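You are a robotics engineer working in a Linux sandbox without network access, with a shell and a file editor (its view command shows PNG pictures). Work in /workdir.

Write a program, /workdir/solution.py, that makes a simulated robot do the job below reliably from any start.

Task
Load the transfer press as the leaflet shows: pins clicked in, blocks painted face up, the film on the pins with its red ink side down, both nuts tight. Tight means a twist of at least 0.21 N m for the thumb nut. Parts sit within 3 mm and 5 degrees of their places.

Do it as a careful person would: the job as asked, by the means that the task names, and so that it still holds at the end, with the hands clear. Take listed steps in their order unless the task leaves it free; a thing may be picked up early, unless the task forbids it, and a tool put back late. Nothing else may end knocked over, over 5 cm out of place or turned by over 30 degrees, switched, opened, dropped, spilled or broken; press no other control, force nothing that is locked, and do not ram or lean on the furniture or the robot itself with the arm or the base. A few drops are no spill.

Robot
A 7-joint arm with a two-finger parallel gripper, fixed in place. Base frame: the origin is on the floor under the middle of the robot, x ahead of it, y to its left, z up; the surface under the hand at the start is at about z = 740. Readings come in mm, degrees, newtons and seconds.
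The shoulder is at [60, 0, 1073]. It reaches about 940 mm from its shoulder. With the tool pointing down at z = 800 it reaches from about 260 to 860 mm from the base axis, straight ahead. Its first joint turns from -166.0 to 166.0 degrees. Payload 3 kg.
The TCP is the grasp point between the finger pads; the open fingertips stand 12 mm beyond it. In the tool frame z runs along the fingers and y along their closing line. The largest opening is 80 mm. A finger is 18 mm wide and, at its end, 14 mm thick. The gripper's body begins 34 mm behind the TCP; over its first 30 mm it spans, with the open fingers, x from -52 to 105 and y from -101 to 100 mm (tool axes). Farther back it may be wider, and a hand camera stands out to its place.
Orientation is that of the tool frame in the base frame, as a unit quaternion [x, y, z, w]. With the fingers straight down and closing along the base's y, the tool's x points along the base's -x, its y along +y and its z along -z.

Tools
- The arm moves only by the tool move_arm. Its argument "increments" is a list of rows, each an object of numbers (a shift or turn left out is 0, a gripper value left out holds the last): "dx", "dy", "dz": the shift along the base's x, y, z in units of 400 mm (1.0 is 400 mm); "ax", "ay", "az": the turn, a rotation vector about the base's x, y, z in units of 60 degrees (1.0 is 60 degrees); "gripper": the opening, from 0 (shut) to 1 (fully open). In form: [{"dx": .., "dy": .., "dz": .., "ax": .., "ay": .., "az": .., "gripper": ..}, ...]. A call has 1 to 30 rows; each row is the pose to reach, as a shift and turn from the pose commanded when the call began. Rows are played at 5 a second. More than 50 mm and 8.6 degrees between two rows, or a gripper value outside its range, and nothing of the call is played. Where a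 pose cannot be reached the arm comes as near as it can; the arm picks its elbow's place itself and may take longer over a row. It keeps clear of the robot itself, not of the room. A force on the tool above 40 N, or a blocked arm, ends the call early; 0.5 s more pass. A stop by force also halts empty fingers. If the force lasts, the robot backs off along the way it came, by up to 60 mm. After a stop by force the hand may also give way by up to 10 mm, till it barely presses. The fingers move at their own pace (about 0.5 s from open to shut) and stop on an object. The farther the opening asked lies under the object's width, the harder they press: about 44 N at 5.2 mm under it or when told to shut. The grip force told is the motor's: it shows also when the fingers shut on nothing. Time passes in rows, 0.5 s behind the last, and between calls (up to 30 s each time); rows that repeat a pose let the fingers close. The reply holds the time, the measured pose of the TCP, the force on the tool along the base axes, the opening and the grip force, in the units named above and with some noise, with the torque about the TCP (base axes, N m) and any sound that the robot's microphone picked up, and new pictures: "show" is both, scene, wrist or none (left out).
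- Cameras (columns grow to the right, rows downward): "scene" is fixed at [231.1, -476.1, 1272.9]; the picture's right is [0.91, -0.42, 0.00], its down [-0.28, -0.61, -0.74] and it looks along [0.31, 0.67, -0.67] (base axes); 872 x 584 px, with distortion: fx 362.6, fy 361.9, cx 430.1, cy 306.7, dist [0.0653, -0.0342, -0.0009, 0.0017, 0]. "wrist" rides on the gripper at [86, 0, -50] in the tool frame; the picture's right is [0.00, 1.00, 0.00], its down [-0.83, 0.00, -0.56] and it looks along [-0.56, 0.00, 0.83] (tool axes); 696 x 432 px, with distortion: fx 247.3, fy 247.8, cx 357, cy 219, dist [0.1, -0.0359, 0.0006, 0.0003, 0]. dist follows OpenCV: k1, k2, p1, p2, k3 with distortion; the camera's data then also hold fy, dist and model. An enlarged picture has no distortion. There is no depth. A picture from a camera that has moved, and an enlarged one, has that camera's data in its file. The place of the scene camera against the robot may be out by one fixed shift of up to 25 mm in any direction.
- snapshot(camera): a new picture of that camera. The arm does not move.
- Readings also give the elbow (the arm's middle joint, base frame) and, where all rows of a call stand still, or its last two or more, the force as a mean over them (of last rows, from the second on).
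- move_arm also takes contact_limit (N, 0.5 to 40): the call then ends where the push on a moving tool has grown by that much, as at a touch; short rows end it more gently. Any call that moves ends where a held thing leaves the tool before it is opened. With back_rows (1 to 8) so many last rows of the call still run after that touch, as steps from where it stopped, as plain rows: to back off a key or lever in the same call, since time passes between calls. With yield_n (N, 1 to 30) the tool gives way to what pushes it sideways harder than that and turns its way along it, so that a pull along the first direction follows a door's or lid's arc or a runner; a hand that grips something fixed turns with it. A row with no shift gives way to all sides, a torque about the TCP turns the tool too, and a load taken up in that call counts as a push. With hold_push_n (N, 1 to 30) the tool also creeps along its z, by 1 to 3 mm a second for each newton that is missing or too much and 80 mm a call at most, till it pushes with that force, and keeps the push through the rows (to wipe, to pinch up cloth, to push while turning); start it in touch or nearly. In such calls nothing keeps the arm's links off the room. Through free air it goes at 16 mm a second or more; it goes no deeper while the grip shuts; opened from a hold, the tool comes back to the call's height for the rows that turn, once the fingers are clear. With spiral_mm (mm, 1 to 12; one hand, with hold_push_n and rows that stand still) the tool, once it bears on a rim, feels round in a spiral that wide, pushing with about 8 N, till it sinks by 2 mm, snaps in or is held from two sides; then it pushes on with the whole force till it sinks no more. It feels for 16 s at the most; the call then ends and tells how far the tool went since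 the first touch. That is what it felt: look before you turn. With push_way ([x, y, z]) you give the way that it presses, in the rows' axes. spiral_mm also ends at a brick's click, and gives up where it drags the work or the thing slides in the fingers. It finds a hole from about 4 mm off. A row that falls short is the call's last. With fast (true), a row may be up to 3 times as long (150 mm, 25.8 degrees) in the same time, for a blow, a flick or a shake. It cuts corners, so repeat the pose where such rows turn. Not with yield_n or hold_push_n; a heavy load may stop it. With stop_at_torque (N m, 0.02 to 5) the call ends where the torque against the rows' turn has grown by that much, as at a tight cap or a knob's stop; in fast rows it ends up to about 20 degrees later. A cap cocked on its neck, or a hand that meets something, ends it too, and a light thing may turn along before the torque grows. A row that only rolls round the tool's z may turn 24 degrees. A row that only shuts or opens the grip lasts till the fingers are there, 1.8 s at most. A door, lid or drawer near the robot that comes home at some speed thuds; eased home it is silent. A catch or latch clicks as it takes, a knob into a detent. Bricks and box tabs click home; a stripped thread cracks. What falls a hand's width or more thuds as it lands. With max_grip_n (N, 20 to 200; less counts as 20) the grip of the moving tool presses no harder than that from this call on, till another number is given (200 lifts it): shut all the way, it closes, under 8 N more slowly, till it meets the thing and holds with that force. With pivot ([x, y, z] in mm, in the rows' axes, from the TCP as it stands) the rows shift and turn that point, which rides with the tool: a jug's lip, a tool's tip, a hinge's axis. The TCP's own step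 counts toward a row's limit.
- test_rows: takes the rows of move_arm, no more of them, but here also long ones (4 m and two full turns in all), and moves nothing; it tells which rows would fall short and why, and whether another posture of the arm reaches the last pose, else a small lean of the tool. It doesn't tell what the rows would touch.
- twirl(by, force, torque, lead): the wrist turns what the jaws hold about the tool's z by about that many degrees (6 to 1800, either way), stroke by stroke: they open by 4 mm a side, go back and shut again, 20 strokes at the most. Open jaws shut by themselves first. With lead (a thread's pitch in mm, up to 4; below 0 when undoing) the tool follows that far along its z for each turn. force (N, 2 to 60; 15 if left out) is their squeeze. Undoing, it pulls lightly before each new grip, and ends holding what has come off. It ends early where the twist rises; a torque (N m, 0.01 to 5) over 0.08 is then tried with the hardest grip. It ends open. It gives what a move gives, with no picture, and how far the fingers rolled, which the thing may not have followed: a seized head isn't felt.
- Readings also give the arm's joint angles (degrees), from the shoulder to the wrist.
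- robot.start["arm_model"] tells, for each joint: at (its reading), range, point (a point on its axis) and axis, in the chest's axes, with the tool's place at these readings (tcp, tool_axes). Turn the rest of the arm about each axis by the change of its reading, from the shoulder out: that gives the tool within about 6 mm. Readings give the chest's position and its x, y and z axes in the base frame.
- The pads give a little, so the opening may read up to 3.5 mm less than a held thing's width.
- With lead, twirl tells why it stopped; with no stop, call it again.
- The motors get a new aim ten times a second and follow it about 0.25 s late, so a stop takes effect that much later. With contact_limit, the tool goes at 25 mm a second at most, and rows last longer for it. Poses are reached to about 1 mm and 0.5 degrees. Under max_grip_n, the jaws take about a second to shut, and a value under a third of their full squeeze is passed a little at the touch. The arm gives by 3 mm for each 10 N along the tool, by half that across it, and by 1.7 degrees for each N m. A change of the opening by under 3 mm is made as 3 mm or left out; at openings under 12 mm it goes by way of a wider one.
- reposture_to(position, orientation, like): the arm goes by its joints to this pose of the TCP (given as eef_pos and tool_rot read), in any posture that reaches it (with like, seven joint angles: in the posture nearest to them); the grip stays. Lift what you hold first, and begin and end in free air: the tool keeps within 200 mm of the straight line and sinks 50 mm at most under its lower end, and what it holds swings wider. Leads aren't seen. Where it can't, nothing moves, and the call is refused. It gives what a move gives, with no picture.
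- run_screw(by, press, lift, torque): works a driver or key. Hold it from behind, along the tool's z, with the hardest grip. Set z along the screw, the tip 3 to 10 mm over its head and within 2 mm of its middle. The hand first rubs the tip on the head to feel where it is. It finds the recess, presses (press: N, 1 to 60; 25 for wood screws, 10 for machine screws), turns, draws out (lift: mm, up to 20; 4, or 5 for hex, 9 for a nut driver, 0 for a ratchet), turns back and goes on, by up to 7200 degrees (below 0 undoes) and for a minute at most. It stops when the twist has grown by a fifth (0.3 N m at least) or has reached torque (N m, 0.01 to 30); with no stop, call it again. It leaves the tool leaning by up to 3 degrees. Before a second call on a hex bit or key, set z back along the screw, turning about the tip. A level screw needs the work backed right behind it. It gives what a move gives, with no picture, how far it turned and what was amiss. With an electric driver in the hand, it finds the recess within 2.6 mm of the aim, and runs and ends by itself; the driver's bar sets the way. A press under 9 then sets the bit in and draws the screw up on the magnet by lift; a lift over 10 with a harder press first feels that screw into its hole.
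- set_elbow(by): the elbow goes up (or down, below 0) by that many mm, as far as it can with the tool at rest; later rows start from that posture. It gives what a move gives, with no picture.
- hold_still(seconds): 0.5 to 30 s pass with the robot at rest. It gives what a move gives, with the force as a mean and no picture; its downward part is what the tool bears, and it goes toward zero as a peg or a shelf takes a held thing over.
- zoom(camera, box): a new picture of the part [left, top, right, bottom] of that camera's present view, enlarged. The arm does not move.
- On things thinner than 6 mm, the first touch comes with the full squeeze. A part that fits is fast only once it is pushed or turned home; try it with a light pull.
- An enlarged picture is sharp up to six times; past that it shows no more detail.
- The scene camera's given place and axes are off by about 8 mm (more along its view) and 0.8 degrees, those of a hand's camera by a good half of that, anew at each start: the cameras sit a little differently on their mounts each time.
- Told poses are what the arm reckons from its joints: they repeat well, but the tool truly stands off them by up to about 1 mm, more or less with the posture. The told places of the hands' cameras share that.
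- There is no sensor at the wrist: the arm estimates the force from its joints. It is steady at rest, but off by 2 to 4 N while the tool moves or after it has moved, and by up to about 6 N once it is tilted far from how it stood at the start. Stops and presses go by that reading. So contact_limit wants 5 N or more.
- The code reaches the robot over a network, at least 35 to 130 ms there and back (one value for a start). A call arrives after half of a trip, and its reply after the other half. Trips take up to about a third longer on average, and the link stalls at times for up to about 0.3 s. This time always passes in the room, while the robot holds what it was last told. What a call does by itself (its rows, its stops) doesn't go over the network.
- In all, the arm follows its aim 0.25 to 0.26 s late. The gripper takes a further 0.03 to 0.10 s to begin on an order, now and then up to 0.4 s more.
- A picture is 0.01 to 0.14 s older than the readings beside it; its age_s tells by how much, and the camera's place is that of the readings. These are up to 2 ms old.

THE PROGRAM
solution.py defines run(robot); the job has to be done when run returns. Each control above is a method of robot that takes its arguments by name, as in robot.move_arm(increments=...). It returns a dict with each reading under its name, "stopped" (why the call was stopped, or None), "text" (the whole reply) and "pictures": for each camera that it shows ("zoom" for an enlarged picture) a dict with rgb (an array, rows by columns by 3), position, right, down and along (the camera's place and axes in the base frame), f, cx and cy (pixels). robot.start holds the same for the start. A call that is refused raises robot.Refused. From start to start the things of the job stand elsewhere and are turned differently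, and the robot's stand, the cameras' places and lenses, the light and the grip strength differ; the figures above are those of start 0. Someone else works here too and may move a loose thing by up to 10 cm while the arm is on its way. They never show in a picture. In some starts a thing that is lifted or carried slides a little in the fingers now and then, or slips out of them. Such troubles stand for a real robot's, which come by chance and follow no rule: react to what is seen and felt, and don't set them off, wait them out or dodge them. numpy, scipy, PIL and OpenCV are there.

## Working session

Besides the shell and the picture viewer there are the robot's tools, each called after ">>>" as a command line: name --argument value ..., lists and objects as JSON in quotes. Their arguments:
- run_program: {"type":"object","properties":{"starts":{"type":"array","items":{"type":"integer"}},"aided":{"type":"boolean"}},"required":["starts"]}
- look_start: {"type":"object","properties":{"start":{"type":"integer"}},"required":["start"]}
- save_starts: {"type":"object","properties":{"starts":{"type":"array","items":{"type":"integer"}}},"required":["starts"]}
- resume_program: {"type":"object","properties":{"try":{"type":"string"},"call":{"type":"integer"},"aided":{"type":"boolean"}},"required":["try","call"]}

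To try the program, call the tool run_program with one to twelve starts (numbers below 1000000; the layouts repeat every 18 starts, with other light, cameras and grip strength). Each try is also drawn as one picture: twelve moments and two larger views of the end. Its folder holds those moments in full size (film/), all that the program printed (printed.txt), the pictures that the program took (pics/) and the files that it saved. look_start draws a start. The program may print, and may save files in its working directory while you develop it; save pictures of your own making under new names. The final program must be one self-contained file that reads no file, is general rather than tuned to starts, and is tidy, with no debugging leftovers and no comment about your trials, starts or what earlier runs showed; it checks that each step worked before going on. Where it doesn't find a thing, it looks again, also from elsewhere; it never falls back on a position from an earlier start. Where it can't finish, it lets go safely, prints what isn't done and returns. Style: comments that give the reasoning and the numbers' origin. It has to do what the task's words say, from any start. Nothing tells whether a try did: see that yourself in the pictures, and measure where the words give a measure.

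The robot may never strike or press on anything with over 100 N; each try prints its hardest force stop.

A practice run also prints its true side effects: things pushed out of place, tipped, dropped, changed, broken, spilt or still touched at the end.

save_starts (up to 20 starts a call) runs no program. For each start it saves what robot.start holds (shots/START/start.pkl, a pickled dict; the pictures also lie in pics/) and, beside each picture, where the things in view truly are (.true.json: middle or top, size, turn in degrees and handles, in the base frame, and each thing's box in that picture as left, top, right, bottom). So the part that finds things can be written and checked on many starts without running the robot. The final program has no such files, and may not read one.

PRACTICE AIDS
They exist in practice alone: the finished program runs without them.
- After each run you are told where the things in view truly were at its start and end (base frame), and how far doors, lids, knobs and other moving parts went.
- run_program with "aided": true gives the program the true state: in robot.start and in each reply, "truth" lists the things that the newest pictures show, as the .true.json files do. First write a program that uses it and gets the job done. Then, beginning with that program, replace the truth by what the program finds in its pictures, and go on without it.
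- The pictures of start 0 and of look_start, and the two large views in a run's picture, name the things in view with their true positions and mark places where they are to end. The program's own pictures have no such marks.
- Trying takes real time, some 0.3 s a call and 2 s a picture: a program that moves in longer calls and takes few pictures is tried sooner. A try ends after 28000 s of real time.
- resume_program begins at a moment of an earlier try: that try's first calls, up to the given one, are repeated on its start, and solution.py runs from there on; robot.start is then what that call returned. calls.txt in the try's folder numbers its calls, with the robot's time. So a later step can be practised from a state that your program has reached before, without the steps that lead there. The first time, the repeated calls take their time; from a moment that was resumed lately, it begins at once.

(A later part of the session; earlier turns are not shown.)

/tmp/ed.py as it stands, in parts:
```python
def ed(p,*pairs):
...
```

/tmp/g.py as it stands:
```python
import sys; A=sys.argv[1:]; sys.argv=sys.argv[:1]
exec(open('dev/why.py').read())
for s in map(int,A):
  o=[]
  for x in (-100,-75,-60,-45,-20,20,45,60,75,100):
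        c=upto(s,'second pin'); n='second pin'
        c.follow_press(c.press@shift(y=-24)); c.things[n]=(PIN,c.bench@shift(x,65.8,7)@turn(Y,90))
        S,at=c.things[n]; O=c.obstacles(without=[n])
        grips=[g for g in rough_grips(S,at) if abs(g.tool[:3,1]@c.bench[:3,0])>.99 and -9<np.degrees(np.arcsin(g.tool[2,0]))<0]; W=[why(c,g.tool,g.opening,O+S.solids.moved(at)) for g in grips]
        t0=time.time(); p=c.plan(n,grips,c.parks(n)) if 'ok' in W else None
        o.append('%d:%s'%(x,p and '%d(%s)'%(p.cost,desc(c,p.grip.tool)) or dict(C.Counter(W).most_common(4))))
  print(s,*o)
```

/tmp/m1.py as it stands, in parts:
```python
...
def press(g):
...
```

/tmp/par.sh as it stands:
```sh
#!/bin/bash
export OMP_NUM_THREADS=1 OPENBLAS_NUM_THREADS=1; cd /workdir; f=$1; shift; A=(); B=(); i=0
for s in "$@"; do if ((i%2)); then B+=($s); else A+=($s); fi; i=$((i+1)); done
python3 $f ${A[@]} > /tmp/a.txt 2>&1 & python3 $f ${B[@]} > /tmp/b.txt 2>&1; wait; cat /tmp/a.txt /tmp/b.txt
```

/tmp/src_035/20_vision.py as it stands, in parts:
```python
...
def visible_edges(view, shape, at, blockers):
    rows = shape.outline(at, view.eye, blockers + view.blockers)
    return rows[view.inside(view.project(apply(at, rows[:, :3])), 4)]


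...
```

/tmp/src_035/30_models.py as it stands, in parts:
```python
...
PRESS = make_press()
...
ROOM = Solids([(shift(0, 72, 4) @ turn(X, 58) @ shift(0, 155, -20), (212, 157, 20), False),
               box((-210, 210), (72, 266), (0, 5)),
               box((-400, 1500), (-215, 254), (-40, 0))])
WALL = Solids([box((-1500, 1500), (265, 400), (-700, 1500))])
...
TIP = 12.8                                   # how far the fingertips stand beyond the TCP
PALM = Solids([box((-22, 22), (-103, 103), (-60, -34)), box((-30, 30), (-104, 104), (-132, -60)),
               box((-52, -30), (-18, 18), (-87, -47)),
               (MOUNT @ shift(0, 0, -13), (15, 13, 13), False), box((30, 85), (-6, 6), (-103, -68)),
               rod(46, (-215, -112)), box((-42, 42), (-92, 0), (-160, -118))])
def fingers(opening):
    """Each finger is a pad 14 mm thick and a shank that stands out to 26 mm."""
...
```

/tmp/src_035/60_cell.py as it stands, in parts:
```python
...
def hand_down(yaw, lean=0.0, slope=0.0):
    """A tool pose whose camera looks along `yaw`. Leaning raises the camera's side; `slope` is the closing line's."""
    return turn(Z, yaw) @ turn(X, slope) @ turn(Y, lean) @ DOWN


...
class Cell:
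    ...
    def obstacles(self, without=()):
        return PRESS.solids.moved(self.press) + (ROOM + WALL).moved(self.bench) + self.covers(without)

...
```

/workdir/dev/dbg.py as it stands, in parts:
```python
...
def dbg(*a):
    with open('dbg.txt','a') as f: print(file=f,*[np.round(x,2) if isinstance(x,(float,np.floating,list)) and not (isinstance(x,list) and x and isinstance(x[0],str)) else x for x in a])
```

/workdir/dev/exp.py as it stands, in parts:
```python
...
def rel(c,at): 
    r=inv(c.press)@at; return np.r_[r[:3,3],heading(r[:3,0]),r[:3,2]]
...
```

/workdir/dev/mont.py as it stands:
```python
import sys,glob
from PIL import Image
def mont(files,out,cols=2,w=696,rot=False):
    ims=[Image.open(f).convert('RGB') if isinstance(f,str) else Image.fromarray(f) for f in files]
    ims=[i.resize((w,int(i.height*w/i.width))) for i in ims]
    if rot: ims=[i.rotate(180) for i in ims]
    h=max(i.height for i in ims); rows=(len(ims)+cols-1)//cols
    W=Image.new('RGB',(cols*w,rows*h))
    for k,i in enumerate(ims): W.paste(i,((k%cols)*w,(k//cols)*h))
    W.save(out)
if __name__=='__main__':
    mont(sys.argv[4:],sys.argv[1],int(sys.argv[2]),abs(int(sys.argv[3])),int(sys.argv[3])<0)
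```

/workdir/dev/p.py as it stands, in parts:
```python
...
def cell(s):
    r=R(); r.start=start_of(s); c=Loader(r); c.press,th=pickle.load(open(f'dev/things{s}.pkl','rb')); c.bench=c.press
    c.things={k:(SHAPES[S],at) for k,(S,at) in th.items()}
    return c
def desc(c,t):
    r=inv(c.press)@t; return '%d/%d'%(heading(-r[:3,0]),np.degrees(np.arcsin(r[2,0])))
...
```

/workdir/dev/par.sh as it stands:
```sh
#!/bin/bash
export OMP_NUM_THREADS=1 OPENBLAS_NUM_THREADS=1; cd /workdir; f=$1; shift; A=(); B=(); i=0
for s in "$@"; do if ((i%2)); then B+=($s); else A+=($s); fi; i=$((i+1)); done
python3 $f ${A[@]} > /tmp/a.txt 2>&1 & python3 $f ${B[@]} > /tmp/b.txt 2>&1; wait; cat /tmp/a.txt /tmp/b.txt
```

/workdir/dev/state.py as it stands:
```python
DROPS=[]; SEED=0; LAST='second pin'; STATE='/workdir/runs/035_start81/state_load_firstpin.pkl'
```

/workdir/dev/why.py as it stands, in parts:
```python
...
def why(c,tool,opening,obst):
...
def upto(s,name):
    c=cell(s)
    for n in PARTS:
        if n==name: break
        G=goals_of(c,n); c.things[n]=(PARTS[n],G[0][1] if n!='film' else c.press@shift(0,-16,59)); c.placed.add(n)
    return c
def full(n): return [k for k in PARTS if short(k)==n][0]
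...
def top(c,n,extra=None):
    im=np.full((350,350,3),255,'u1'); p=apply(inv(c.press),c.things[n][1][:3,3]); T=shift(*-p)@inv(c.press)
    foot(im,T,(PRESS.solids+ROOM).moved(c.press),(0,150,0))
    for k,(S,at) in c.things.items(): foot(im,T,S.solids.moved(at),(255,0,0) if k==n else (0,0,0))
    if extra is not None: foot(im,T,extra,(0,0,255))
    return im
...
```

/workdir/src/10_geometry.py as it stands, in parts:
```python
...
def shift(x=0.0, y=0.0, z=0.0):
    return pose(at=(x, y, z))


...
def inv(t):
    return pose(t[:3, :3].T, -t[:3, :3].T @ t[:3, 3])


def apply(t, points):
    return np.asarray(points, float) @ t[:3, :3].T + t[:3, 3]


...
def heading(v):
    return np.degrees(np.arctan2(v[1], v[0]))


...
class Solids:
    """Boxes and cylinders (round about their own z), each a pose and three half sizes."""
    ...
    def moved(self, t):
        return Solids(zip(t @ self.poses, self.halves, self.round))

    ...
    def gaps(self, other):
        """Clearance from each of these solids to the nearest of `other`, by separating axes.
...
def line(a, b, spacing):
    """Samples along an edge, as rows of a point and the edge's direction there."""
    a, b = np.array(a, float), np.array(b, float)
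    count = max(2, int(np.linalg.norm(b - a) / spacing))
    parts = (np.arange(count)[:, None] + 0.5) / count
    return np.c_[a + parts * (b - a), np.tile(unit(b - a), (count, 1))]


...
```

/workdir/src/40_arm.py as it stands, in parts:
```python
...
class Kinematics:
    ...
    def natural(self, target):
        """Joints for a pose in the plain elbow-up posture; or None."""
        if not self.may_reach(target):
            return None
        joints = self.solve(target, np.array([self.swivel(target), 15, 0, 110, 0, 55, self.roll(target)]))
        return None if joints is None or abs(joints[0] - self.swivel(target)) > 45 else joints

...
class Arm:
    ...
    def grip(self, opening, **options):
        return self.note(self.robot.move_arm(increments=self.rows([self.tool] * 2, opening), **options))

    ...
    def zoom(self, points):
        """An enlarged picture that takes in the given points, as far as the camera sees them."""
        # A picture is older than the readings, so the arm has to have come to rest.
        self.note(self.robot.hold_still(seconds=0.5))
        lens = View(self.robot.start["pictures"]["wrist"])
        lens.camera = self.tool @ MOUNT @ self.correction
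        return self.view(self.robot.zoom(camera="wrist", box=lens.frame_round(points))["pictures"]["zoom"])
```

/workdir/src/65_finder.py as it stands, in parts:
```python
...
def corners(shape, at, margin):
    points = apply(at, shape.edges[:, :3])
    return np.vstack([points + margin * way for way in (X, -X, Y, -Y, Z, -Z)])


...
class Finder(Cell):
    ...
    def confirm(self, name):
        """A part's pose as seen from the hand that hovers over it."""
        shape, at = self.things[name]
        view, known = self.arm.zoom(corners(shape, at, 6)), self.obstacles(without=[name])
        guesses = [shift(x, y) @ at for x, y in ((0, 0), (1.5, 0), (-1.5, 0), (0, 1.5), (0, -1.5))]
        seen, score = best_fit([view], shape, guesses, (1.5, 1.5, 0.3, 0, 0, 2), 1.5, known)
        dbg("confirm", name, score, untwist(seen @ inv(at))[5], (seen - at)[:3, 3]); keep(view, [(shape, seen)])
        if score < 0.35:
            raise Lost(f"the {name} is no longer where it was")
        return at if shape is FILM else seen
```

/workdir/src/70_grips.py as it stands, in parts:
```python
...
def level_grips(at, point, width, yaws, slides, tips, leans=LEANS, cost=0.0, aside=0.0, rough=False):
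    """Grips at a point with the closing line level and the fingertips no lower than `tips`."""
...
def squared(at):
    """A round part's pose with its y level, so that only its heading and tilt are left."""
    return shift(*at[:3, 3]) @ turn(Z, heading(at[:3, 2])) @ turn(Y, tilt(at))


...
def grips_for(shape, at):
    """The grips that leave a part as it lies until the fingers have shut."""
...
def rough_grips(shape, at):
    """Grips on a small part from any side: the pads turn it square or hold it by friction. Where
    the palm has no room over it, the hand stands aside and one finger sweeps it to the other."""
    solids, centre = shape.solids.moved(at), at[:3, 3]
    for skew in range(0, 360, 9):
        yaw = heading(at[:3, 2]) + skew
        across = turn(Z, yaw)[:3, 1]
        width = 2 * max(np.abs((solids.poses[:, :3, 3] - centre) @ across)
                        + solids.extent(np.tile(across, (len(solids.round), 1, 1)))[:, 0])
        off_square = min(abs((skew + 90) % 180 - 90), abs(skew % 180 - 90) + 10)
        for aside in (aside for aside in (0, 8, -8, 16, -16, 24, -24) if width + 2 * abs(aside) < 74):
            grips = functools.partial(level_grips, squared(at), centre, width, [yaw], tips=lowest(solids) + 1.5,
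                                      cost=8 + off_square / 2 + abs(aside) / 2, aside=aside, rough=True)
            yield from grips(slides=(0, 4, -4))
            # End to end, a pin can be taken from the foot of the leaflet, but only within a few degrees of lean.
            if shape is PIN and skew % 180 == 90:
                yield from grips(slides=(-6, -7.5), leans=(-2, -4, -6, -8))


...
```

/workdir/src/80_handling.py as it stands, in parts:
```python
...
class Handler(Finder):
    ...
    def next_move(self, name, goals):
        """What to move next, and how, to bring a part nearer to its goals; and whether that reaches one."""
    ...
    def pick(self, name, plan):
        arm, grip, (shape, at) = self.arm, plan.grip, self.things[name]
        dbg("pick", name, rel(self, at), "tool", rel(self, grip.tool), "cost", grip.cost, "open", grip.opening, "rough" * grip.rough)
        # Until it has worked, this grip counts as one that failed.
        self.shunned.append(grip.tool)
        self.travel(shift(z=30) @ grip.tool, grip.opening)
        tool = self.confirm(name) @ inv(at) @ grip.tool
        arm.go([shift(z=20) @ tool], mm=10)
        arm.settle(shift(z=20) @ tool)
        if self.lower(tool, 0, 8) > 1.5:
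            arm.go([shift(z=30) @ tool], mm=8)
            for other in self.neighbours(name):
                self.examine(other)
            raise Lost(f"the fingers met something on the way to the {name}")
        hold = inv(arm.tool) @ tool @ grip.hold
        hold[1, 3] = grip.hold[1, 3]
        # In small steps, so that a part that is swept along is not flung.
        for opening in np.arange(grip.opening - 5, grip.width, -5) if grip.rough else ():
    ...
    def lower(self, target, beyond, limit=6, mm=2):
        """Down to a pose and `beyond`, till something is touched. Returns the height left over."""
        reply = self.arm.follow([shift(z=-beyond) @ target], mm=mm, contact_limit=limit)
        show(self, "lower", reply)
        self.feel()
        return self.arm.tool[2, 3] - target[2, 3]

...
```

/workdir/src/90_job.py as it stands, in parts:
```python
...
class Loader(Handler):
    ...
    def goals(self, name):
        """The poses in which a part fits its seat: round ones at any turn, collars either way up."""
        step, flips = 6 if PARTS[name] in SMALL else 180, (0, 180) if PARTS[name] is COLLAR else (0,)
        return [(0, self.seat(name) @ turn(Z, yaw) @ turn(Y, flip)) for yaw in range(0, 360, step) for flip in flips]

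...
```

```bash
cd /workdir; grep -v "pic\|elbow" runs/037_start81/dbg.txt | cut -c1-170 | head -50
```

```text
inspect 1 0.7 ('PIN', array([-65.41,  66.01,   7.02,   0.03,   1.  ,   0.  ,   0.  ]))
inspect 2 0.51 ('PIN', array([-66.18,  66.01,   7.01,   0.01,   1.  ,   0.  ,   0.  ]))
inspect 3 0.42 ('PIN', array([-65.44,  66.02,   6.97,   0.07,   1.  ,   0.  ,   0.  ]))
fallen 0.79 [-65.91  65.5    9.15 -91.23   1.    -0.     0.  ]
  lower t816 tcp [  0.47 -35.1   52.1 ] F [-0.7 -1.3 -0.9] w 0.0 g 30.0 stop stopped in row 12: the force on the tool changed by as much  | []
stroke [  0.  -35.   52.8 -90.    0.    0.   -1. ] [  0.  -67.   52.8 -90.    0.    0.   -1. ] -0.7
  slid t821 tcp [ -0.61 -56.74  52.5 ] F [19.9 17.8  6.8] w 0.0 g 30.0 stop  | []
review 0.79 [-0.19  0.26  0.02 -0.04]
inspect 1 0.51 ('PIN', array([ -65.68,   91.66,    7.  , -179.42,   -1.  ,   -0.01,    0.  ]))
inspect 2 0.49 ('PIN', array([-65.68,  90.68,   7.  ,  -4.52,   1.  ,  -0.08,   0.  ]))
inspect 3 0.71 ('PIN', array([-65.69,  89.6 ,   6.98,  -0.2 ,   1.  ,  -0.  ,   0.  ]))
confirm second pin 0.0 0.0 [0. 0. 0.]
TROUBLE second pin the second pin is no longer where it was
review 0.78 [-0.02  0.24  0.1  -0.01]
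inspect 1 0.55 ('PIN', array([ -65.83,   91.13,    7.  , -178.93,   -1.  ,   -0.02,    0.  ]))
inspect 2 0.66 ('PIN', array([-65.62,  89.75,   6.93,  -0.21,   1.  ,  -0.  ,   0.  ]))
fallen 0.66 [-65.65  89.75   6.87 178.61   1.    -0.    -0.  ]
confirm second pin 0.0 0.0 [0. 0. 0.]
TROUBLE second pin the second pin is no longer where it was
review 0.78 [ 0.    0.21 -0.02 -0.04]
inspect 1 0.73 ('PIN', array([-65.86,  89.73,   7.02,  -0.37,   1.  ,  -0.01,   0.  ]))
inspect 2 0.73 ('PIN', array([-65.74,  89.73,   6.94,  -0.2 ,   1.  ,  -0.  ,   0.  ]))
confirm second pin 0.0 0.0 [0. 0. 0.]
TROUBLE second pin the second pin is no longer where it was
review 0.78 [-0.11  0.34  0.13 -0.02]
inspect 1 0.5 ('PIN', array([ -65.4 ,   82.25,    7.01, -179.16,   -1.  ,   -0.01,    0.  ]))
inspect 2 0.7 ('PIN', array([-65.93,  89.59,   7.2 ,  -0.21,   1.  ,  -0.  ,   0.  ]))
confirm second pin 0.7 0.12 [2.12 0.48 0.04]
  lower t1055 tcp [-48.68  84.11  17.2 ] F [-2.  -2.8  4. ] w 80.0 g 0.1 stop  | []
inspect 1 0.68 ('HOLDER', array([-274.34,   38.43,   15.99, -177.27,    0.  ,    0.  ,    1.  ]))
inspect 2 0.78 ('HOLDER', array([-273.98,   34.79,   16.01, -177.25,    0.  ,    0.  ,    1.  ]))
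film 0.87 [-274.35   38.11   83.44    3.16   -0.06    1.     -0.02]
holder 0.88 [-274.18   34.69   16.01    2.76    0.      0.      1.  ]
TROUBLE second pin the fingers met something on the way to the second pin
review 0.78 [-0.02  0.16  0.07 -0.02]
inspect 1 0.55 ('PIN', array([ -65.8 ,   91.17,    6.99, -179.07,   -1.  ,   -0.02,    0.  ]))
inspect 2 0.67 ('PIN', array([-65.61,  89.7 ,   7.08,  -0.17,   1.  ,  -0.  ,   0.  ]))
fallen 0.67 [-65.59  89.71   7.15 176.78   1.    -0.    -0.  ]
confirm second pin 0.62 0.0 [0.7  0.69 0.05]
  lower t1140 tcp [-66.01  84.57  16.8 ] F [-1.6 -1.6  1.1] w 51.0 g 0.2 stop  | []
inspect 1 0.55 ('HOLDER', array([-274.65,   37.96,   16.01, -177.55,    0.  ,    0.  ,    1.  ]))
inspect 2 0.81 ('HOLDER', array([-274.1 ,   34.6 ,   16.06, -177.22,    0.  ,    0.  ,    1.  ]))
film 0.91 [-274.41   36.89   83.23    2.7    -0.05    1.     -0.04]
holder 0.91 [-274.25   34.42   16.06    2.75    0.      0.      1.  ]
TROUBLE second pin the fingers met something on the way to the second pin
review 0.79 [-0.24  0.27  0.03 -0.04]
inspect 1 0.57 ('PIN', array([-65.82,  91.75,   7.  , 179.85,  -1.  ,   0.  ,   0.  ]))
inspect 2 0.67 ('PIN', array([-65.53,  89.88,   7.07,  -0.12,   1.  ,  -0.  ,   0.  ]))
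fallen 0.67 [-65.51  89.89   7.13   3.89   1.    -0.     0.  ]
confirm second pin 0.0 0.0 [0. 0. 0.]
```

```bash
cd /workdir; grep -v "pic\|elbow" runs/037_start81/dbg.txt | cut -c1-170 | grep -E "lower|confirm|pick|grip|lift|FAIL|DONE"; ls runs/037_start81/ | tr '\n' ' ' | cut -c1-600; grep -n -A1 "confirm" runs/037_start81/dbg.txt | grep pic | tr '\n' ' '; python3 - <<'E'
import glob,re
for f in sorted(glob.glob('/workdir/runs/035_start*/dbg.txt')):
    L=open(f).read().split('\n'); o=[]
    for i,l in enumerate(L):
        if l.startswith('pick'):
            z=float(l.split('tool [')[1].split()[2]) 
            for m in L[i:i+14]:
                if m.startswith('  lower'):
                    o.append(round(float(m.split('tcp [')[1].split(']')[0].split()[2])-z,1)); break
    print(f[-14:-8],o)
E
```

```text
  lower t816 tcp [  0.47 -35.1   52.1 ] F [-0.7 -1.3 -0.9] w 0.0 g 30.0 stop stopped in row 12: the force on the tool changed by as much  | []
confirm second pin 0.0 0.0 [0. 0. 0.]
confirm second pin 0.0 0.0 [0. 0. 0.]
confirm second pin 0.0 0.0 [0. 0. 0.]
confirm second pin 0.7 0.12 [2.12 0.48 0.04]
  lower t1055 tcp [-48.68  84.11  17.2 ] F [-2.  -2.8  4. ] w 80.0 g 0.1 stop  | []
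confirm second pin 0.62 0.0 [0.7  0.69 0.05]
  lower t1140 tcp [-66.01  84.57  16.8 ] F [-1.6 -1.6  1.1] w 51.0 g 0.2 stop  | []
confirm second pin 0.0 0.0 [0. 0. 0.]
confirm second pin 0.63 0.05 [0.29 1.73 0.02]
  lower t1279 tcp [-66.72  84.85  16.7 ] F [-4.  -3.7  1.9] w 51.0 g 0.1 stop  | []
confirm second pin 0.0 0.0 [0. 0. 0.]
confirm second pin 0.0 0.0 [0. 0. 0.]
confirm second pin 0.0 0.0 [0. 0. 0.]
FAILED second pin the second pin is no longer where it was
calls.txt dbg.txt film film.png h00.jpg h01.jpg h02.jpg h03.jpg h04.jpg h05.jpg h06.jpg h07.jpg h08.jpg h09.jpg h10.jpg h11.jpg h12.jpg h13.jpg h14.jpg h15.jpg h16.jpg h17.jpg h18.jpg h19.jpg h20.jpg h21.jpg h22.jpg h23.jpg h24.jpg h25.jpg h26.jpg h27.jpg h28.jpg h29.jpg h30.jpg h31.jpg h32.jpg h33.jpg h34.jpg h35.jpg h36.jpg h37.jpg h38.jpg h39.jpg h40.jpg h41.jpg h42.jpg h43.jpg h44.jpg h45.jpg h46.jpg h47.jpg pics printed.txt solution.py 
24-   pic 7 35-   pic 11 45-   pic 14 55-   pic 17 74-   pic 24 93-   pic 31 103-   pic 34 122-   pic 41 131-   pic 44 140-   pic 47 tart72 [0.1, 0.8, -0.1, -0.2, 0.2, -0.1, -0.7, -0.3, -0.1, -0.1, 0.2, 0.4, -0.1, 0.8, -0.1]
tart73 [-0.3, 0.3, -0.3, 0.4, 0.1, -0.6, -0.4, -0.5, -0.2, 0.1, 0.1, 0.8]
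tart74 [-0.3, 0.5, 0.1, -0.1, -0.2, 0.4, -0.1, 0.6, -0.9, -0.1, 0.1, -0.8, 0.6, 0.1]
tart75 [0.0, 0.1, 0.2, -0.1, 0.4, -0.1, -0.0, 0.4, -0.2, 0.1, -0.6, 0.5, 0.0, 0.4, -0.5, -0.4]
tart76 [0.5, 0.4, -0.4, -0.2, -0.6, 0.8, -0.4, -0.1, 0.8, 0.2, 0.6, -0.2, -1.3, 0.2, 0.2, 0.4, 0.4, 0.9]
tart77 [0.2, -0.0, -0.6, 0.5, -0.6, 0.2, 0.5, -0.2, 0.6, 0.9, 0.8, -0.5, 0.0, 0.2]
tart78 [-0.3, 0.0, 0.5, -0.4, -0.1, -0.4, 0.5, 0.3, 0.0, 0.3, 0.1, 0.8, -0.0]
tart80 [0.2, 0.4, -0.6, -0.6, 0.8, -0.3, -0.1, -0.4, 0.2, 0.6, -0.3, -0.1, 0.2, 0.3]
tart81 [-0.2, 0.1, 0.6, -0.5, -0.0]
tart82 [-0.2, 0.6, 0.4, -0.6, -0.2, 0.8, -0.2, 0.2, 0.0, 0.3, 0.4, 0.2, -0.5, 0.2]
tart83 [-0.0, -0.0, 0.5, -1.0, -0.7, 0.4, 0.3, 0.2, -0.0, 0.3, 0.7, -0.7, -0.2, 0.8]
tart84 [-0.2, -0.1, -1.0, 0.1, 0.4, 0.1, -0.2, -1.1, -0.5, -0.2, 0.2, -0.3, -0.3, -0.3]
```

```bash
cd /workdir; grep -E "^pick|lower" runs/037_start81/dbg.txt | cut -c1-190 | sed 's/.*tool/tool/'; grep -n "move_arm" runs/037_start81/calls.txt | sed -n 1,3p | cut -c1-200; python3 dev/mont.py /tmp/m.png 2 600 runs/037_start81/h07.jpg runs/037_start81/h24.jpg
```

```text
tool changed by as much  | []
tool [-65.72  83.6   15.15 -90.2    0.     0.1   -0.99] cost 15.0 open 51.0 rough
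tool [-49.65  82.19  14.83 -90.21   0.     0.07  -1.  ] cost 23.83 open 80 rough
tool [-65.76  83.73  15.11 -90.2    0.     0.1   -0.99] cost 15.0 open 51.0 rough
tool [-49.95  82.03  15.1  -90.21   0.     0.07  -1.  ] cost 23.83 open 80 rough
  lower t1055 tcp [-48.68  84.11  17.2 ] F [-2.  -2.8  4. ] w 80.0 g 0.1 stop  | []
tool [-65.62  83.7   14.98 -90.17   0.     0.07  -1.  ] cost 14.33 open 51.0 rough
  lower t1140 tcp [-66.01  84.57  16.8 ] F [-1.6 -1.6  1.1] w 51.0 g 0.2 stop  | []
tool [-49.54  83.84  15.24 -90.12   0.     0.1   -0.99] cost 23.0 open 80 rough
tool [-65.91  83.67  15.05 -90.13   0.     0.07  -1.  ] cost 14.33 open 51.0 rough
  lower t1279 tcp [-66.72  84.85  16.7 ] F [-4.  -3.7  1.9] w 51.0 g 0.1 stop  | []
tool [-49.61  83.88  15.32 -90.13   0.     0.1   -0.99] cost 23.0 open 80 rough
tool [-65.55  83.82  15.08 -90.12   0.     0.1   -0.99] cost 15.0 open 51.0 rough
tool [-49.8   82.23  14.93 -90.09   0.     0.07  -1.  ] cost 23.83 open 80 rough
3:3 6.3 s move_arm
4:4 7.9 s move_arm
7:7 12.6 s move_arm
```

View /tmp/m.png

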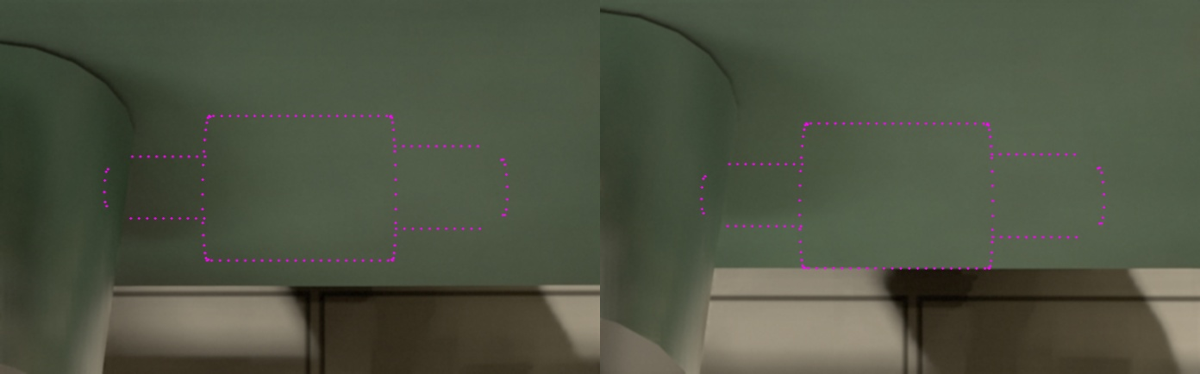

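```bash
cd /workdir; cat > /tmp/e1.py <<'E'
exec(open('/tmp/ed.py').read())
ed('src/70_grips.py','slides=(-6, -7.5), leans=(-2, -4, -6, -8)','slides=(-7, -6), leans=(-4.5, -6, -8)')
ed('src/65_finder.py',
'''        """A part's pose as seen from the hand that hovers over it."""
        shape, at = self.things[name]
        view, known = self.arm.zoom(corners(shape, at, 6)), self.obstacles(without=[name])
''','''        """A part's pose as seen from the hand that hovers over it, unless it is hidden from there."""
        shape, at = self.things[name]
        view, known = self.arm.zoom(corners(shape, at, 6)), self.obstacles(without=[name])
        if len(visible_edges(view, shape, at, known)) <= 0.3 * len(visible_edges(view, shape, at, Solids())):
            return at
''')
ed('src/80_handling.py','self.lower(tool, 0, 8) > 1.5','self.lower(tool, 0, 8) > 2.5')
E
python3 /tmp/e1.py; dev/par.sh /tmp/g.py 9 2 | cut -c1-500; dev/build.sh dev/exp.py dev/aided.py dev/state.py dev/drop.py
```

```text
9 -100:{'hit10': 60, 'hit7': 40, 'hit9': 20} -75:33(90/-4) -60:28(90/-6) -45:28(90/-4) -20:28(90/-4) 20:28(90/-4) 45:28(90/-4) 60:28(90/-6) 75:28(90/-6) 100:32(90/-4)
2 -100:31(89/-4) -75:27(89/-4) -60:27(89/-4) -45:27(89/-4) -20:27(89/-4) 20:27(89/-4) 45:27(89/-4) 60:27(89/-6) 75:27(89/-6) 100:31(89/-4)
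```

>>> resume_program --try "035_start81" --call 352 --aided true

```text
start 81: the program ran to its end; ended at 1079 s after 156 calls; force stops 0; side effects: none; picture: runs/038_start81/film.png
truly, at the start (base frame, mm): white painting block middle [360.0, 366.0, 749.0], turned -52.0 degrees; yellow painting block middle [439.0, 294.0, 749.0], turned 67.0 degrees; blue painting block middle [281.0, 412.0, 749.0], turned -40.0 degrees; pressure collar middle [195.0, 459.0, 752.0], turned -131.0 degrees; pressure collar middle [103.0, 519.0, 745.0], turned -100.0 degrees; mounted film middle [242.0, 673.0, 823.0], turned -42.0 degrees; press platen middle [626.0, 242.0, 761.0], turned 35.0 degrees; register pin middle [76.0, 560.0, 747.0], turned -60.0 degrees; thumb nut middle [272.0, 750.0, 748.0], turned -2.0 degrees; register pin middle [76.0, 641.0, 747.0], turned 87.0 degrees; thumb nut middle [232.0, 413.0, 748.0], turned -175.0 degrees; transfer press middle [427.0, 470.0, 789.0], turned -45.0 degrees; leaflet middle [546.0, 588.0, 873.0], turned -45.0 degrees
truly, at the end (base frame, mm): white painting block middle [360.0, 365.0, 749.0], turned -51.0 degrees; yellow painting block middle [439.0, 294.0, 749.0], turned 67.0 degrees; blue painting block middle [281.0, 412.0, 749.0], turned -40.0 degrees; pressure collar middle [195.0, 459.0, 752.0], turned -131.0 degrees; pressure collar middle [444.0, 211.0, 745.0], turned 149.0 degrees; mounted film middle [242.0, 673.0, 823.0], turned -42.0 degrees; press platen middle [626.0, 242.0, 761.0], turned 35.0 degrees; register pin middle [476.0, 448.0, 788.0], turned 39.0 degrees; thumb nut middle [272.0, 750.0, 748.0], turned -2.0 degrees; register pin middle [405.0, 519.0, 789.0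], turned -155.0 degrees; thumb nut middle [232.0, 413.0, 748.0], turned -175.0 degrees; leaflet middle [546.0, 588.0, 873.0], turned -45.0 degrees; transfer press middle [410.0, 452.0, 789.0], turned -45.0 degrees; film holder middle [240.0, 671.0, 756.0], turned -42.0 degrees; fittings board middle [172.0, 568.0, 748.0], turned -45.0 degrees
truly, parts that move: brown mailer left inner wall turns from 90 (shut) to 0 (open) degrees: -0 at the start, -0 to -0 on the way, -0 at the end; brown mailer left wall top turns from 90 (shut) to 0 (open) degrees: -0 at the start, -0 to -0 on the way, -0 at the end; brown mailer left front ear turns from 90 (shut) to 0 (open) degrees: -0 at the start, -0 to -0 on the way, -0 at the end; brown mailer left outer wall turns from 90 (shut) to 0 (open) degrees: -0 at the start, -0 to -0 on the way, -0 at the end; brown mailer left back ear turns from 90 (shut) to 0 (open) degrees: 0 at the start, 0 to 0 on the way, 0 at the end; brown mailer front wall turns from 90 (shut) to 0 (open) degrees: 0 at the start, 0 to 0 on the way, 0 at the end
```

```bash
cd /workdir; grep -E "^pick|lower|grip|lift|put down|DONE|TROUB|held|push|left" runs/038_start81/dbg.txt | cut -c1-170
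```

```text
  lower t817 tcp [ -0.03 -35.03  52.3 ] F [-0.7 -1.7  0.1] w 0.0 g 30.3 stop stopped in row 11: the force on the tool changed by as much  | []
pick second pin [-65.68  89.65   6.78  -0.49   1.    -0.01   0.  ] tool [-65.74  82.65  14.75 -90.49   0.     0.08  -1.  ] cost 14.5 open 51.0 rough
  lower t897 tcp [-66.    81.21  14.9 ] F [-1.  -1.5  0.6] w 51.0 g 0.0 stop  | []
  grip t900 tcp [-66.35  81.98  14.9 ] F [-0.7 -1.1  0.5] w 37.6 g 39.3 stop  | []
  lift t902 tcp [-66.56  82.06  29.3 ] F [-1.  -1.1 -1.7] w 37.6 g 39.2 stop  | []
put down second pin [ 358.78 -147.46    7.     99.67   -0.17    0.99    0.  ] tool [ 365.68 -146.28   14.97    9.67   -0.08   -0.01   -1.  ] 29.18
  lower t919 tcp [ 367.33 -146.32   14.8 ] F [-1.  -0.3  0.3] w 37.6 g 38.9 stop stopped in row 15: the force on the tool changed by as much  | []
pick second pin [ 359.41 -147.49    6.99   99.92   -0.17    0.99    0.  ] tool [ 359.41 -147.49   14.29  -80.08    0.      0.     -1.  ] cost 0.0 open 25.0 
  lower t983 tcp [ 358.84 -146.72   14.6 ] F [ 0.4 -0.1 -0.4] w 25.2 g 0.1 stop  | []
  grip t984 tcp [ 358.84 -146.72   14.5 ] F [ 0.5  0.  -0.4] w 12.8 g 39.2 stop  | []
  lift t986 tcp [ 358.91 -146.08   29.5 ] F [-0.8 -0.7 -2. ] w 12.8 g 39.3 stop  | []
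put down second pin [-123.    -47.     47.   -110.     -0.34   -0.94    0.  ] tool [-123.   -47.    54.3   70.     0.     0.    -1. ] 30.14
held second pin 0.92 1 [ 0.   -0.2  -0.11] [ 0.16  0.01 -0.11]
  lower t1004 tcp [-123.14  -47.44   54.6 ] F [-0.8 -0.8 -1.5] w 12.6 g 38.8 stop stopped in row 16: the force on the tool changed by as much  | []
pick second pin [-122.51  -46.33   46.97 -109.9    -0.34   -0.94    0.  ] tool [-126.25  -56.67   54.9    70.1     0.31    0.86   -0.41] cost 22.0 open 25.0 
  lower t1044 tcp [-126.36  -56.97   55.3 ] F [-0.7 -1.5  0.5] w 25.4 g 0.1 stop  | []
  grip t1045 tcp [-126.29  -57.04   55.3 ] F [-0.8 -1.6  0.7] w 12.8 g 38.7 stop  | []
  lift t1046 tcp [-125.58  -56.62   70.  ] F [-1.9 -1.5 -1. ] w 12.8 g 38.6 stop  | []
held second pin 0.88 1 [-0.22 -0.36  0.1 ] [-0.5   0.03  0.48]
  lower t1068 tcp [51.09 35.56 65.3 ] F [-0.6  0.1  0.8] w 12.8 g 39.1 stop stopped in row 15: the force on the tool changed by as much  | []
left 5.22
  push t1070 tcp [51.16 35.91 59.8 ] F [-0.9 -1.1 12.3] w 12.8 g 39.1 stop  | ['heard: snap']
left -0.28
DONE second pin real 260
```

```bash
cd /workdir; cat > /tmp/l7.py <<'E'
import sys; A=sys.argv[1:]; sys.argv=sys.argv[:1]
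exec(open('dev/why.py').read())
c=cell(7)
for n,(S,at) in c.things.items(): print(n,rel(c,at).round(1)[:4],end='; ')
print('\nbase in press frame',apply(inv(c.press),(0,0,740)),'shoulder',apply(inv(c.press),c.arm.kinematics.points[0]))
n=max(('first pin','second pin'),key=lambda n:np.linalg.norm(c.things[n][1][:2,3])); S,at=c.things[n]
grips=grips_for(S,at)+list(rough_grips(S,at))
for wo in ([],['film'],['film','holder']):
    O=c.obstacles(without=[n]+wo)+S.solids.moved(at); W=[why(c,g.tool,g.opening,O) for g in grips]
    print(wo,dict(C.Counter(W)),sorted({(desc(c,g.tool),g.rough) for g,w in zip(grips,W) if w=='ok'})[:14])
im=np.full((700,900,3),255,'u1')
def foot2(sol,col):
    for t,h,r in sol.moved(inv(c.press)):
        pts=apply(t,[(i*h[0],j*h[1],k*h[2]) for i in(-1,1) for j in(-1,1) for k in(-1,1)]) if not r else apply(t,[(h[0]*np.cos(a),h[0]*np.sin(a),k*h[2]) for a in np.arange(0,6.28,.3) for k in(-1,1)])
        cv2.polylines(im,[cv2.convexHull(np.int32((pts[:,:2]*(1,-1)+(450,300))*16))],True,col,1,cv2.LINE_AA,4)
foot2((PRESS.solids+ROOM+WALL).moved(c.press),(0,150,0))
for k,(S,a) in c.things.items(): foot2(S.solids.moved(a),(255,0,0) if k==n else (0,0,0))
b=apply(inv(c.press),(0,0,740)); p=apply(inv(c.press),at[:3,3]); cv2.line(im,tuple(np.int32(b[:2]*(1,-1)+(450,300)).tolist()),tuple(np.int32(p[:2]*(1,-1)+(450,300)).tolist()),(0,0,255))
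Image.fromarray(im).save('/tmp/top.png')
E
python3 /tmp/l7.py
```

```text
board [-238.5 -127.6    8.    -8. ]; holder [-261.9    8.8   16.     0. ]; platen [284.   34.7  21.   87. ]; white block [ 162.5 -139.4    9.  -134. ]; yellow block [  64.9 -176.2    9.    75. ]; blue block [ -79.4 -129.6    9.   166. ]; film [-261.9   11.6   83.     0. ]; first pin [  -8.7 -123.9    7.  -130.5]; second pin [-337.6  112.7    7.   165. ]; first collar [-252.1  113.5    5.    48. ]; second collar [-268.2 -136.1   21.    42. ]; first nut [  69.1 -102.7    8.    48. ]; second nut [-373.5 -187.8    8.    42. ]; 
base in press frame [ -70.45 -733.51    0.  ] shoulder [ -28.27 -691.12  332.9 ]
[] {'far': 13400, 'hit7': 484, 'hit12': 636, 'hit10': 62, 'hit9': 108, 'hit11': 616} []
['film'] {'far': 13400, 'hit7': 520, 'hit6': 98, 'ik': 113, 'hit0': 22, 'hit9': 466, 'hit12': 17, 'ok': 623, 'hit3': 15, 'hit8': 32} [('-104/24', True), ('-104/29', True), ('-104/38', True), ('-104/45', True), ('-113/23', True), ('-113/29', True), ('-113/37', True), ('-113/44', True), ('-23/29', True), ('-41/24', True), ('-41/29', True), ('-41/38', True), ('-50/24', True), ('-50/29', True)]
['film', 'holder'] {'far': 13400, 'hit7': 614, 'ik': 174, 'ok': 1042, 'hit0': 2, 'hit6': 44, 'hit12': 26, 'hit3': 4} [('-104/24', True), ('-104/29', True), ('-104/38', True), ('-104/45', True), ('-113/23', True), ('-113/29', True), ('-113/37', True), ('-113/44', True), ('-122/38', True), ('-122/45', True), ('-14/29', True), ('-14/38', True), ('-23/24', True), ('-23/29', True)]
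```

View /tmp/top.png

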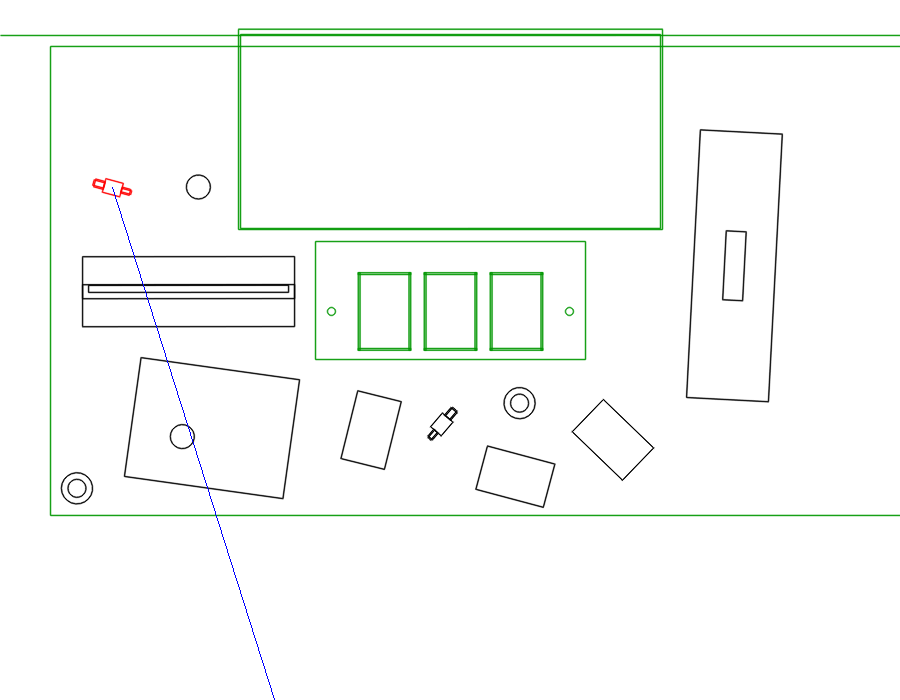

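```bash
cd /workdir; cat > /tmp/l7.py <<'E'
import sys; A=sys.argv[1:]; sys.argv=sys.argv[:1]
exec(open('dev/why.py').read())
c=cell(7); K=c.arm.kinematics; print(K.range.T)
n='second pin'; S,at0=c.things[n]
# true max reach
O=c.obstacles(without=[n])
print('drag tools')
res=C.defaultdict(list)
for lean in range(8,30,2):
    for yaw in range(0,360,6):
        for way in (1,-1):
          for sg in (1,-1):
            t=shift(*at0[:2,3],754+.16*lean)@hand_down(yaw,sg*lean)@shift(0,47*way,-TIP); w=why(c,t,80,O); res[lean].append((w,desc(c,t),round(float((fingers(80)+PALM).moved(t).gaps(O)[6:].min()),1)) if w=='ok' else (w,))
    print(lean,dict(C.Counter(r[0] for r in res[lean])),sorted([r[1:] for r in res[lean] if r[0]=='ok'],key=lambda r:-r[1])[:4])
for d in (0,20,35,50,65,80):
    at=shift(*(-d*at0[:3,2] if (inv(c.press)@at0)[0,2]<0 else d*at0[:3,2]))@at0; O=c.obstacles(without=[n,'first collar']); ok=[]
    for skew in range(0,360,9):
        yaw=heading(at[:3,2])+skew; w=14+25*abs(np.sin(np.radians(skew)))
        for aside in (0,16,-16):
            for g in level_grips(squared(at),at[:3,3],w,[yaw],(0,4,-4),741.5,[s*l for l in range(8,26,2) for s in (1,-1)],aside=aside):
                if g.cost>0 and why(c,g.tool,g.opening,O)=='ok': ok.append((round(float((fingers(80)+PALM).moved(g.tool).gaps(O)[6:].min()),1),desc(c,g.tool),skew,aside))
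    print(d,rel(c,at)[:2].round(),len(ok),sorted(ok)[::-1][:8:2])
E
python3 /tmp/l7.py | cut -c1-260
```

```text
[[-164.  -99. -164.    6. -164.  -33. -209.]
 [ 164.   99.  164.  174.  164.  179.  119.]]
drag tools
8 {'far': 240} []
10 {'far': 240} []
12 {'far': 240} []
14 {'far': 216, 'hit7': 15, 'hit12': 3, 'hit10': 4, 'ok': 1, 'hit6': 1} [('-98/13', 7.0)]
16 {'far': 204, 'hit7': 20, 'hit10': 7, 'hit6': 5, 'ok': 1, 'hit12': 3} [('-98/15', 2.8)]
18 {'far': 196, 'hit7': 25, 'hit10': 8, 'hit6': 6, 'hit11': 1, 'hit12': 4} []
20 {'far': 188, 'hit7': 27, 'hit10': 9, 'hit6': 7, 'hit11': 5, 'hit12': 4} []
22 {'far': 184, 'hit7': 29, 'hit10': 8, 'hit11': 9, 'hit6': 7, 'hit12': 3} []
24 {'far': 180, 'hit7': 35, 'hit10': 7, 'hit11': 10, 'hit6': 6, 'hit12': 2} []
26 {'far': 176, 'hit7': 37, 'hit12': 2, 'hit10': 4, 'hit11': 17, 'hit6': 4} []
28 {'far': 172, 'hit7': 38, 'hit12': 5, 'hit10': 3, 'hit11': 18, 'hit6': 4} []
0 [-338.  113.] 0 []
20 [-318.  108.] 0 []
35 [-304.  104.] 0 []
50 [-289.  100.] 0 []
65 [-275.   96.] 0 []
80 [-260.   92.] 2 [(4.0, '-104/8', 270, 0)]
```

```bash
cd /workdir; cat > /tmp/l7.py <<'E'
import sys; A=sys.argv[1:]; sys.argv=sys.argv[:1]
exec(open('dev/why.py').read())
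for d in map(int,A):
    c=upto(7,'second pin'); n='second pin'
    for k in ('film','holder'): c.things[k]=(c.things[k][0],shift(*-d*c.press[:3,1])@c.things[k][1])
    t0=time.time(); m,p,f=c.next_move(n,c.goals(n)); O=c.obstacles(without=[n])
    print(d,m,p and (round(p.cost),desc(c,p.grip.tool),p.grip.opening,p.grip.rough,(fingers(p.grip.opening)+PALM).moved(p.grip.tool).gaps(O)[6:].min().round(1),c.arm.kinematics.natural(p.grip.tool).round()),round(time.time()-t0))
E
dev/par.sh /tmp/l7.py 12 18 24 28 34 40
```

```text
12 second pin None 7
24 second pin None 9
34 second pin None 11
18 second pin None 9
28 second pin None 10
40 second pin None 14
```

```bash
cd /workdir; cat > /tmp/l7.py <<'E'
import sys; A=sys.argv[1:]; sys.argv=sys.argv[:1]
exec(open('dev/why.py').read())
for d in map(int,A):
    c=upto(7,'second pin'); n='second pin'; S,at=c.things[n]
    for k in ('film','holder'): c.things[k]=(c.things[k][0],shift(*-d*c.press[:3,1])@c.things[k][1])
    O=c.obstacles(without=[n]); ok=[]; cnt=C.Counter()
    for skew in range(0,360,9):
        yaw=heading(at[:3,2])+skew; w=14+25*abs(np.sin(np.radians(skew)))
        for aside in (0,16,-16):
            for g in level_grips(squared(at),at[:3,3],w,[yaw],(0,4,-4),741.5,[s*l for l in range(12,32,2) for s in (1,-1)],aside=aside):
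                r=why(c,g.tool,g.opening,O); cnt[r]+=1
                if r=='ok': ok.append((round(float((fingers(80)+PALM).moved(g.tool).gaps(O)[6:].min()),1),desc(c,g.tool),skew,aside))
    print(d,len(ok),dict(cnt),sorted(ok)[::-1][:12:2])
    print('   ',dict(C.Counter((why(c,g.tool,g.opening,O),desc(c,g.tool)) for g in rough_grips(S,at) if desc(c,g.tool) in('-104/24','-104/17','-95/24','-95/23','-95/17','-95/16'))))
E
dev/par.sh /tmp/l7.py 28 40 | cut -c1-600
```

```text
28 0 {'far': 12828, 'hit7': 428, 'hit12': 336, 'hit9': 334, 'hit11': 155, 'ik': 121, 'hit6': 46, 'links': 149, 'hit3': 3} []
    {('far', '-104/17'): 30, ('far', '-104/24'): 20, ('ik', '-104/24'): 3, ('links', '-104/24'): 6, ('hit3', '-104/24'): 1, ('far', '-95/17'): 30, ('ik', '-95/24'): 10, ('links', '-95/24'): 12, ('far', '-95/24'): 8}
40 0 {'far': 12828, 'hit7': 410, 'hit12': 218, 'ik': 214, 'hit9': 158, 'links': 484, 'hit0': 2, 'hit6': 66, 'hit11': 16, 'hit3': 4} []
    {('far', '-104/17'): 30, ('far', '-104/24'): 20, ('ik', '-104/24'): 3, ('links', '-104/24'): 6, ('hit3', '-104/24'): 1, ('far', '-95/17'): 30, ('ik', '-95/24'): 10, ('links', '-95/24'): 12, ('far', '-95/24'): 8}
```

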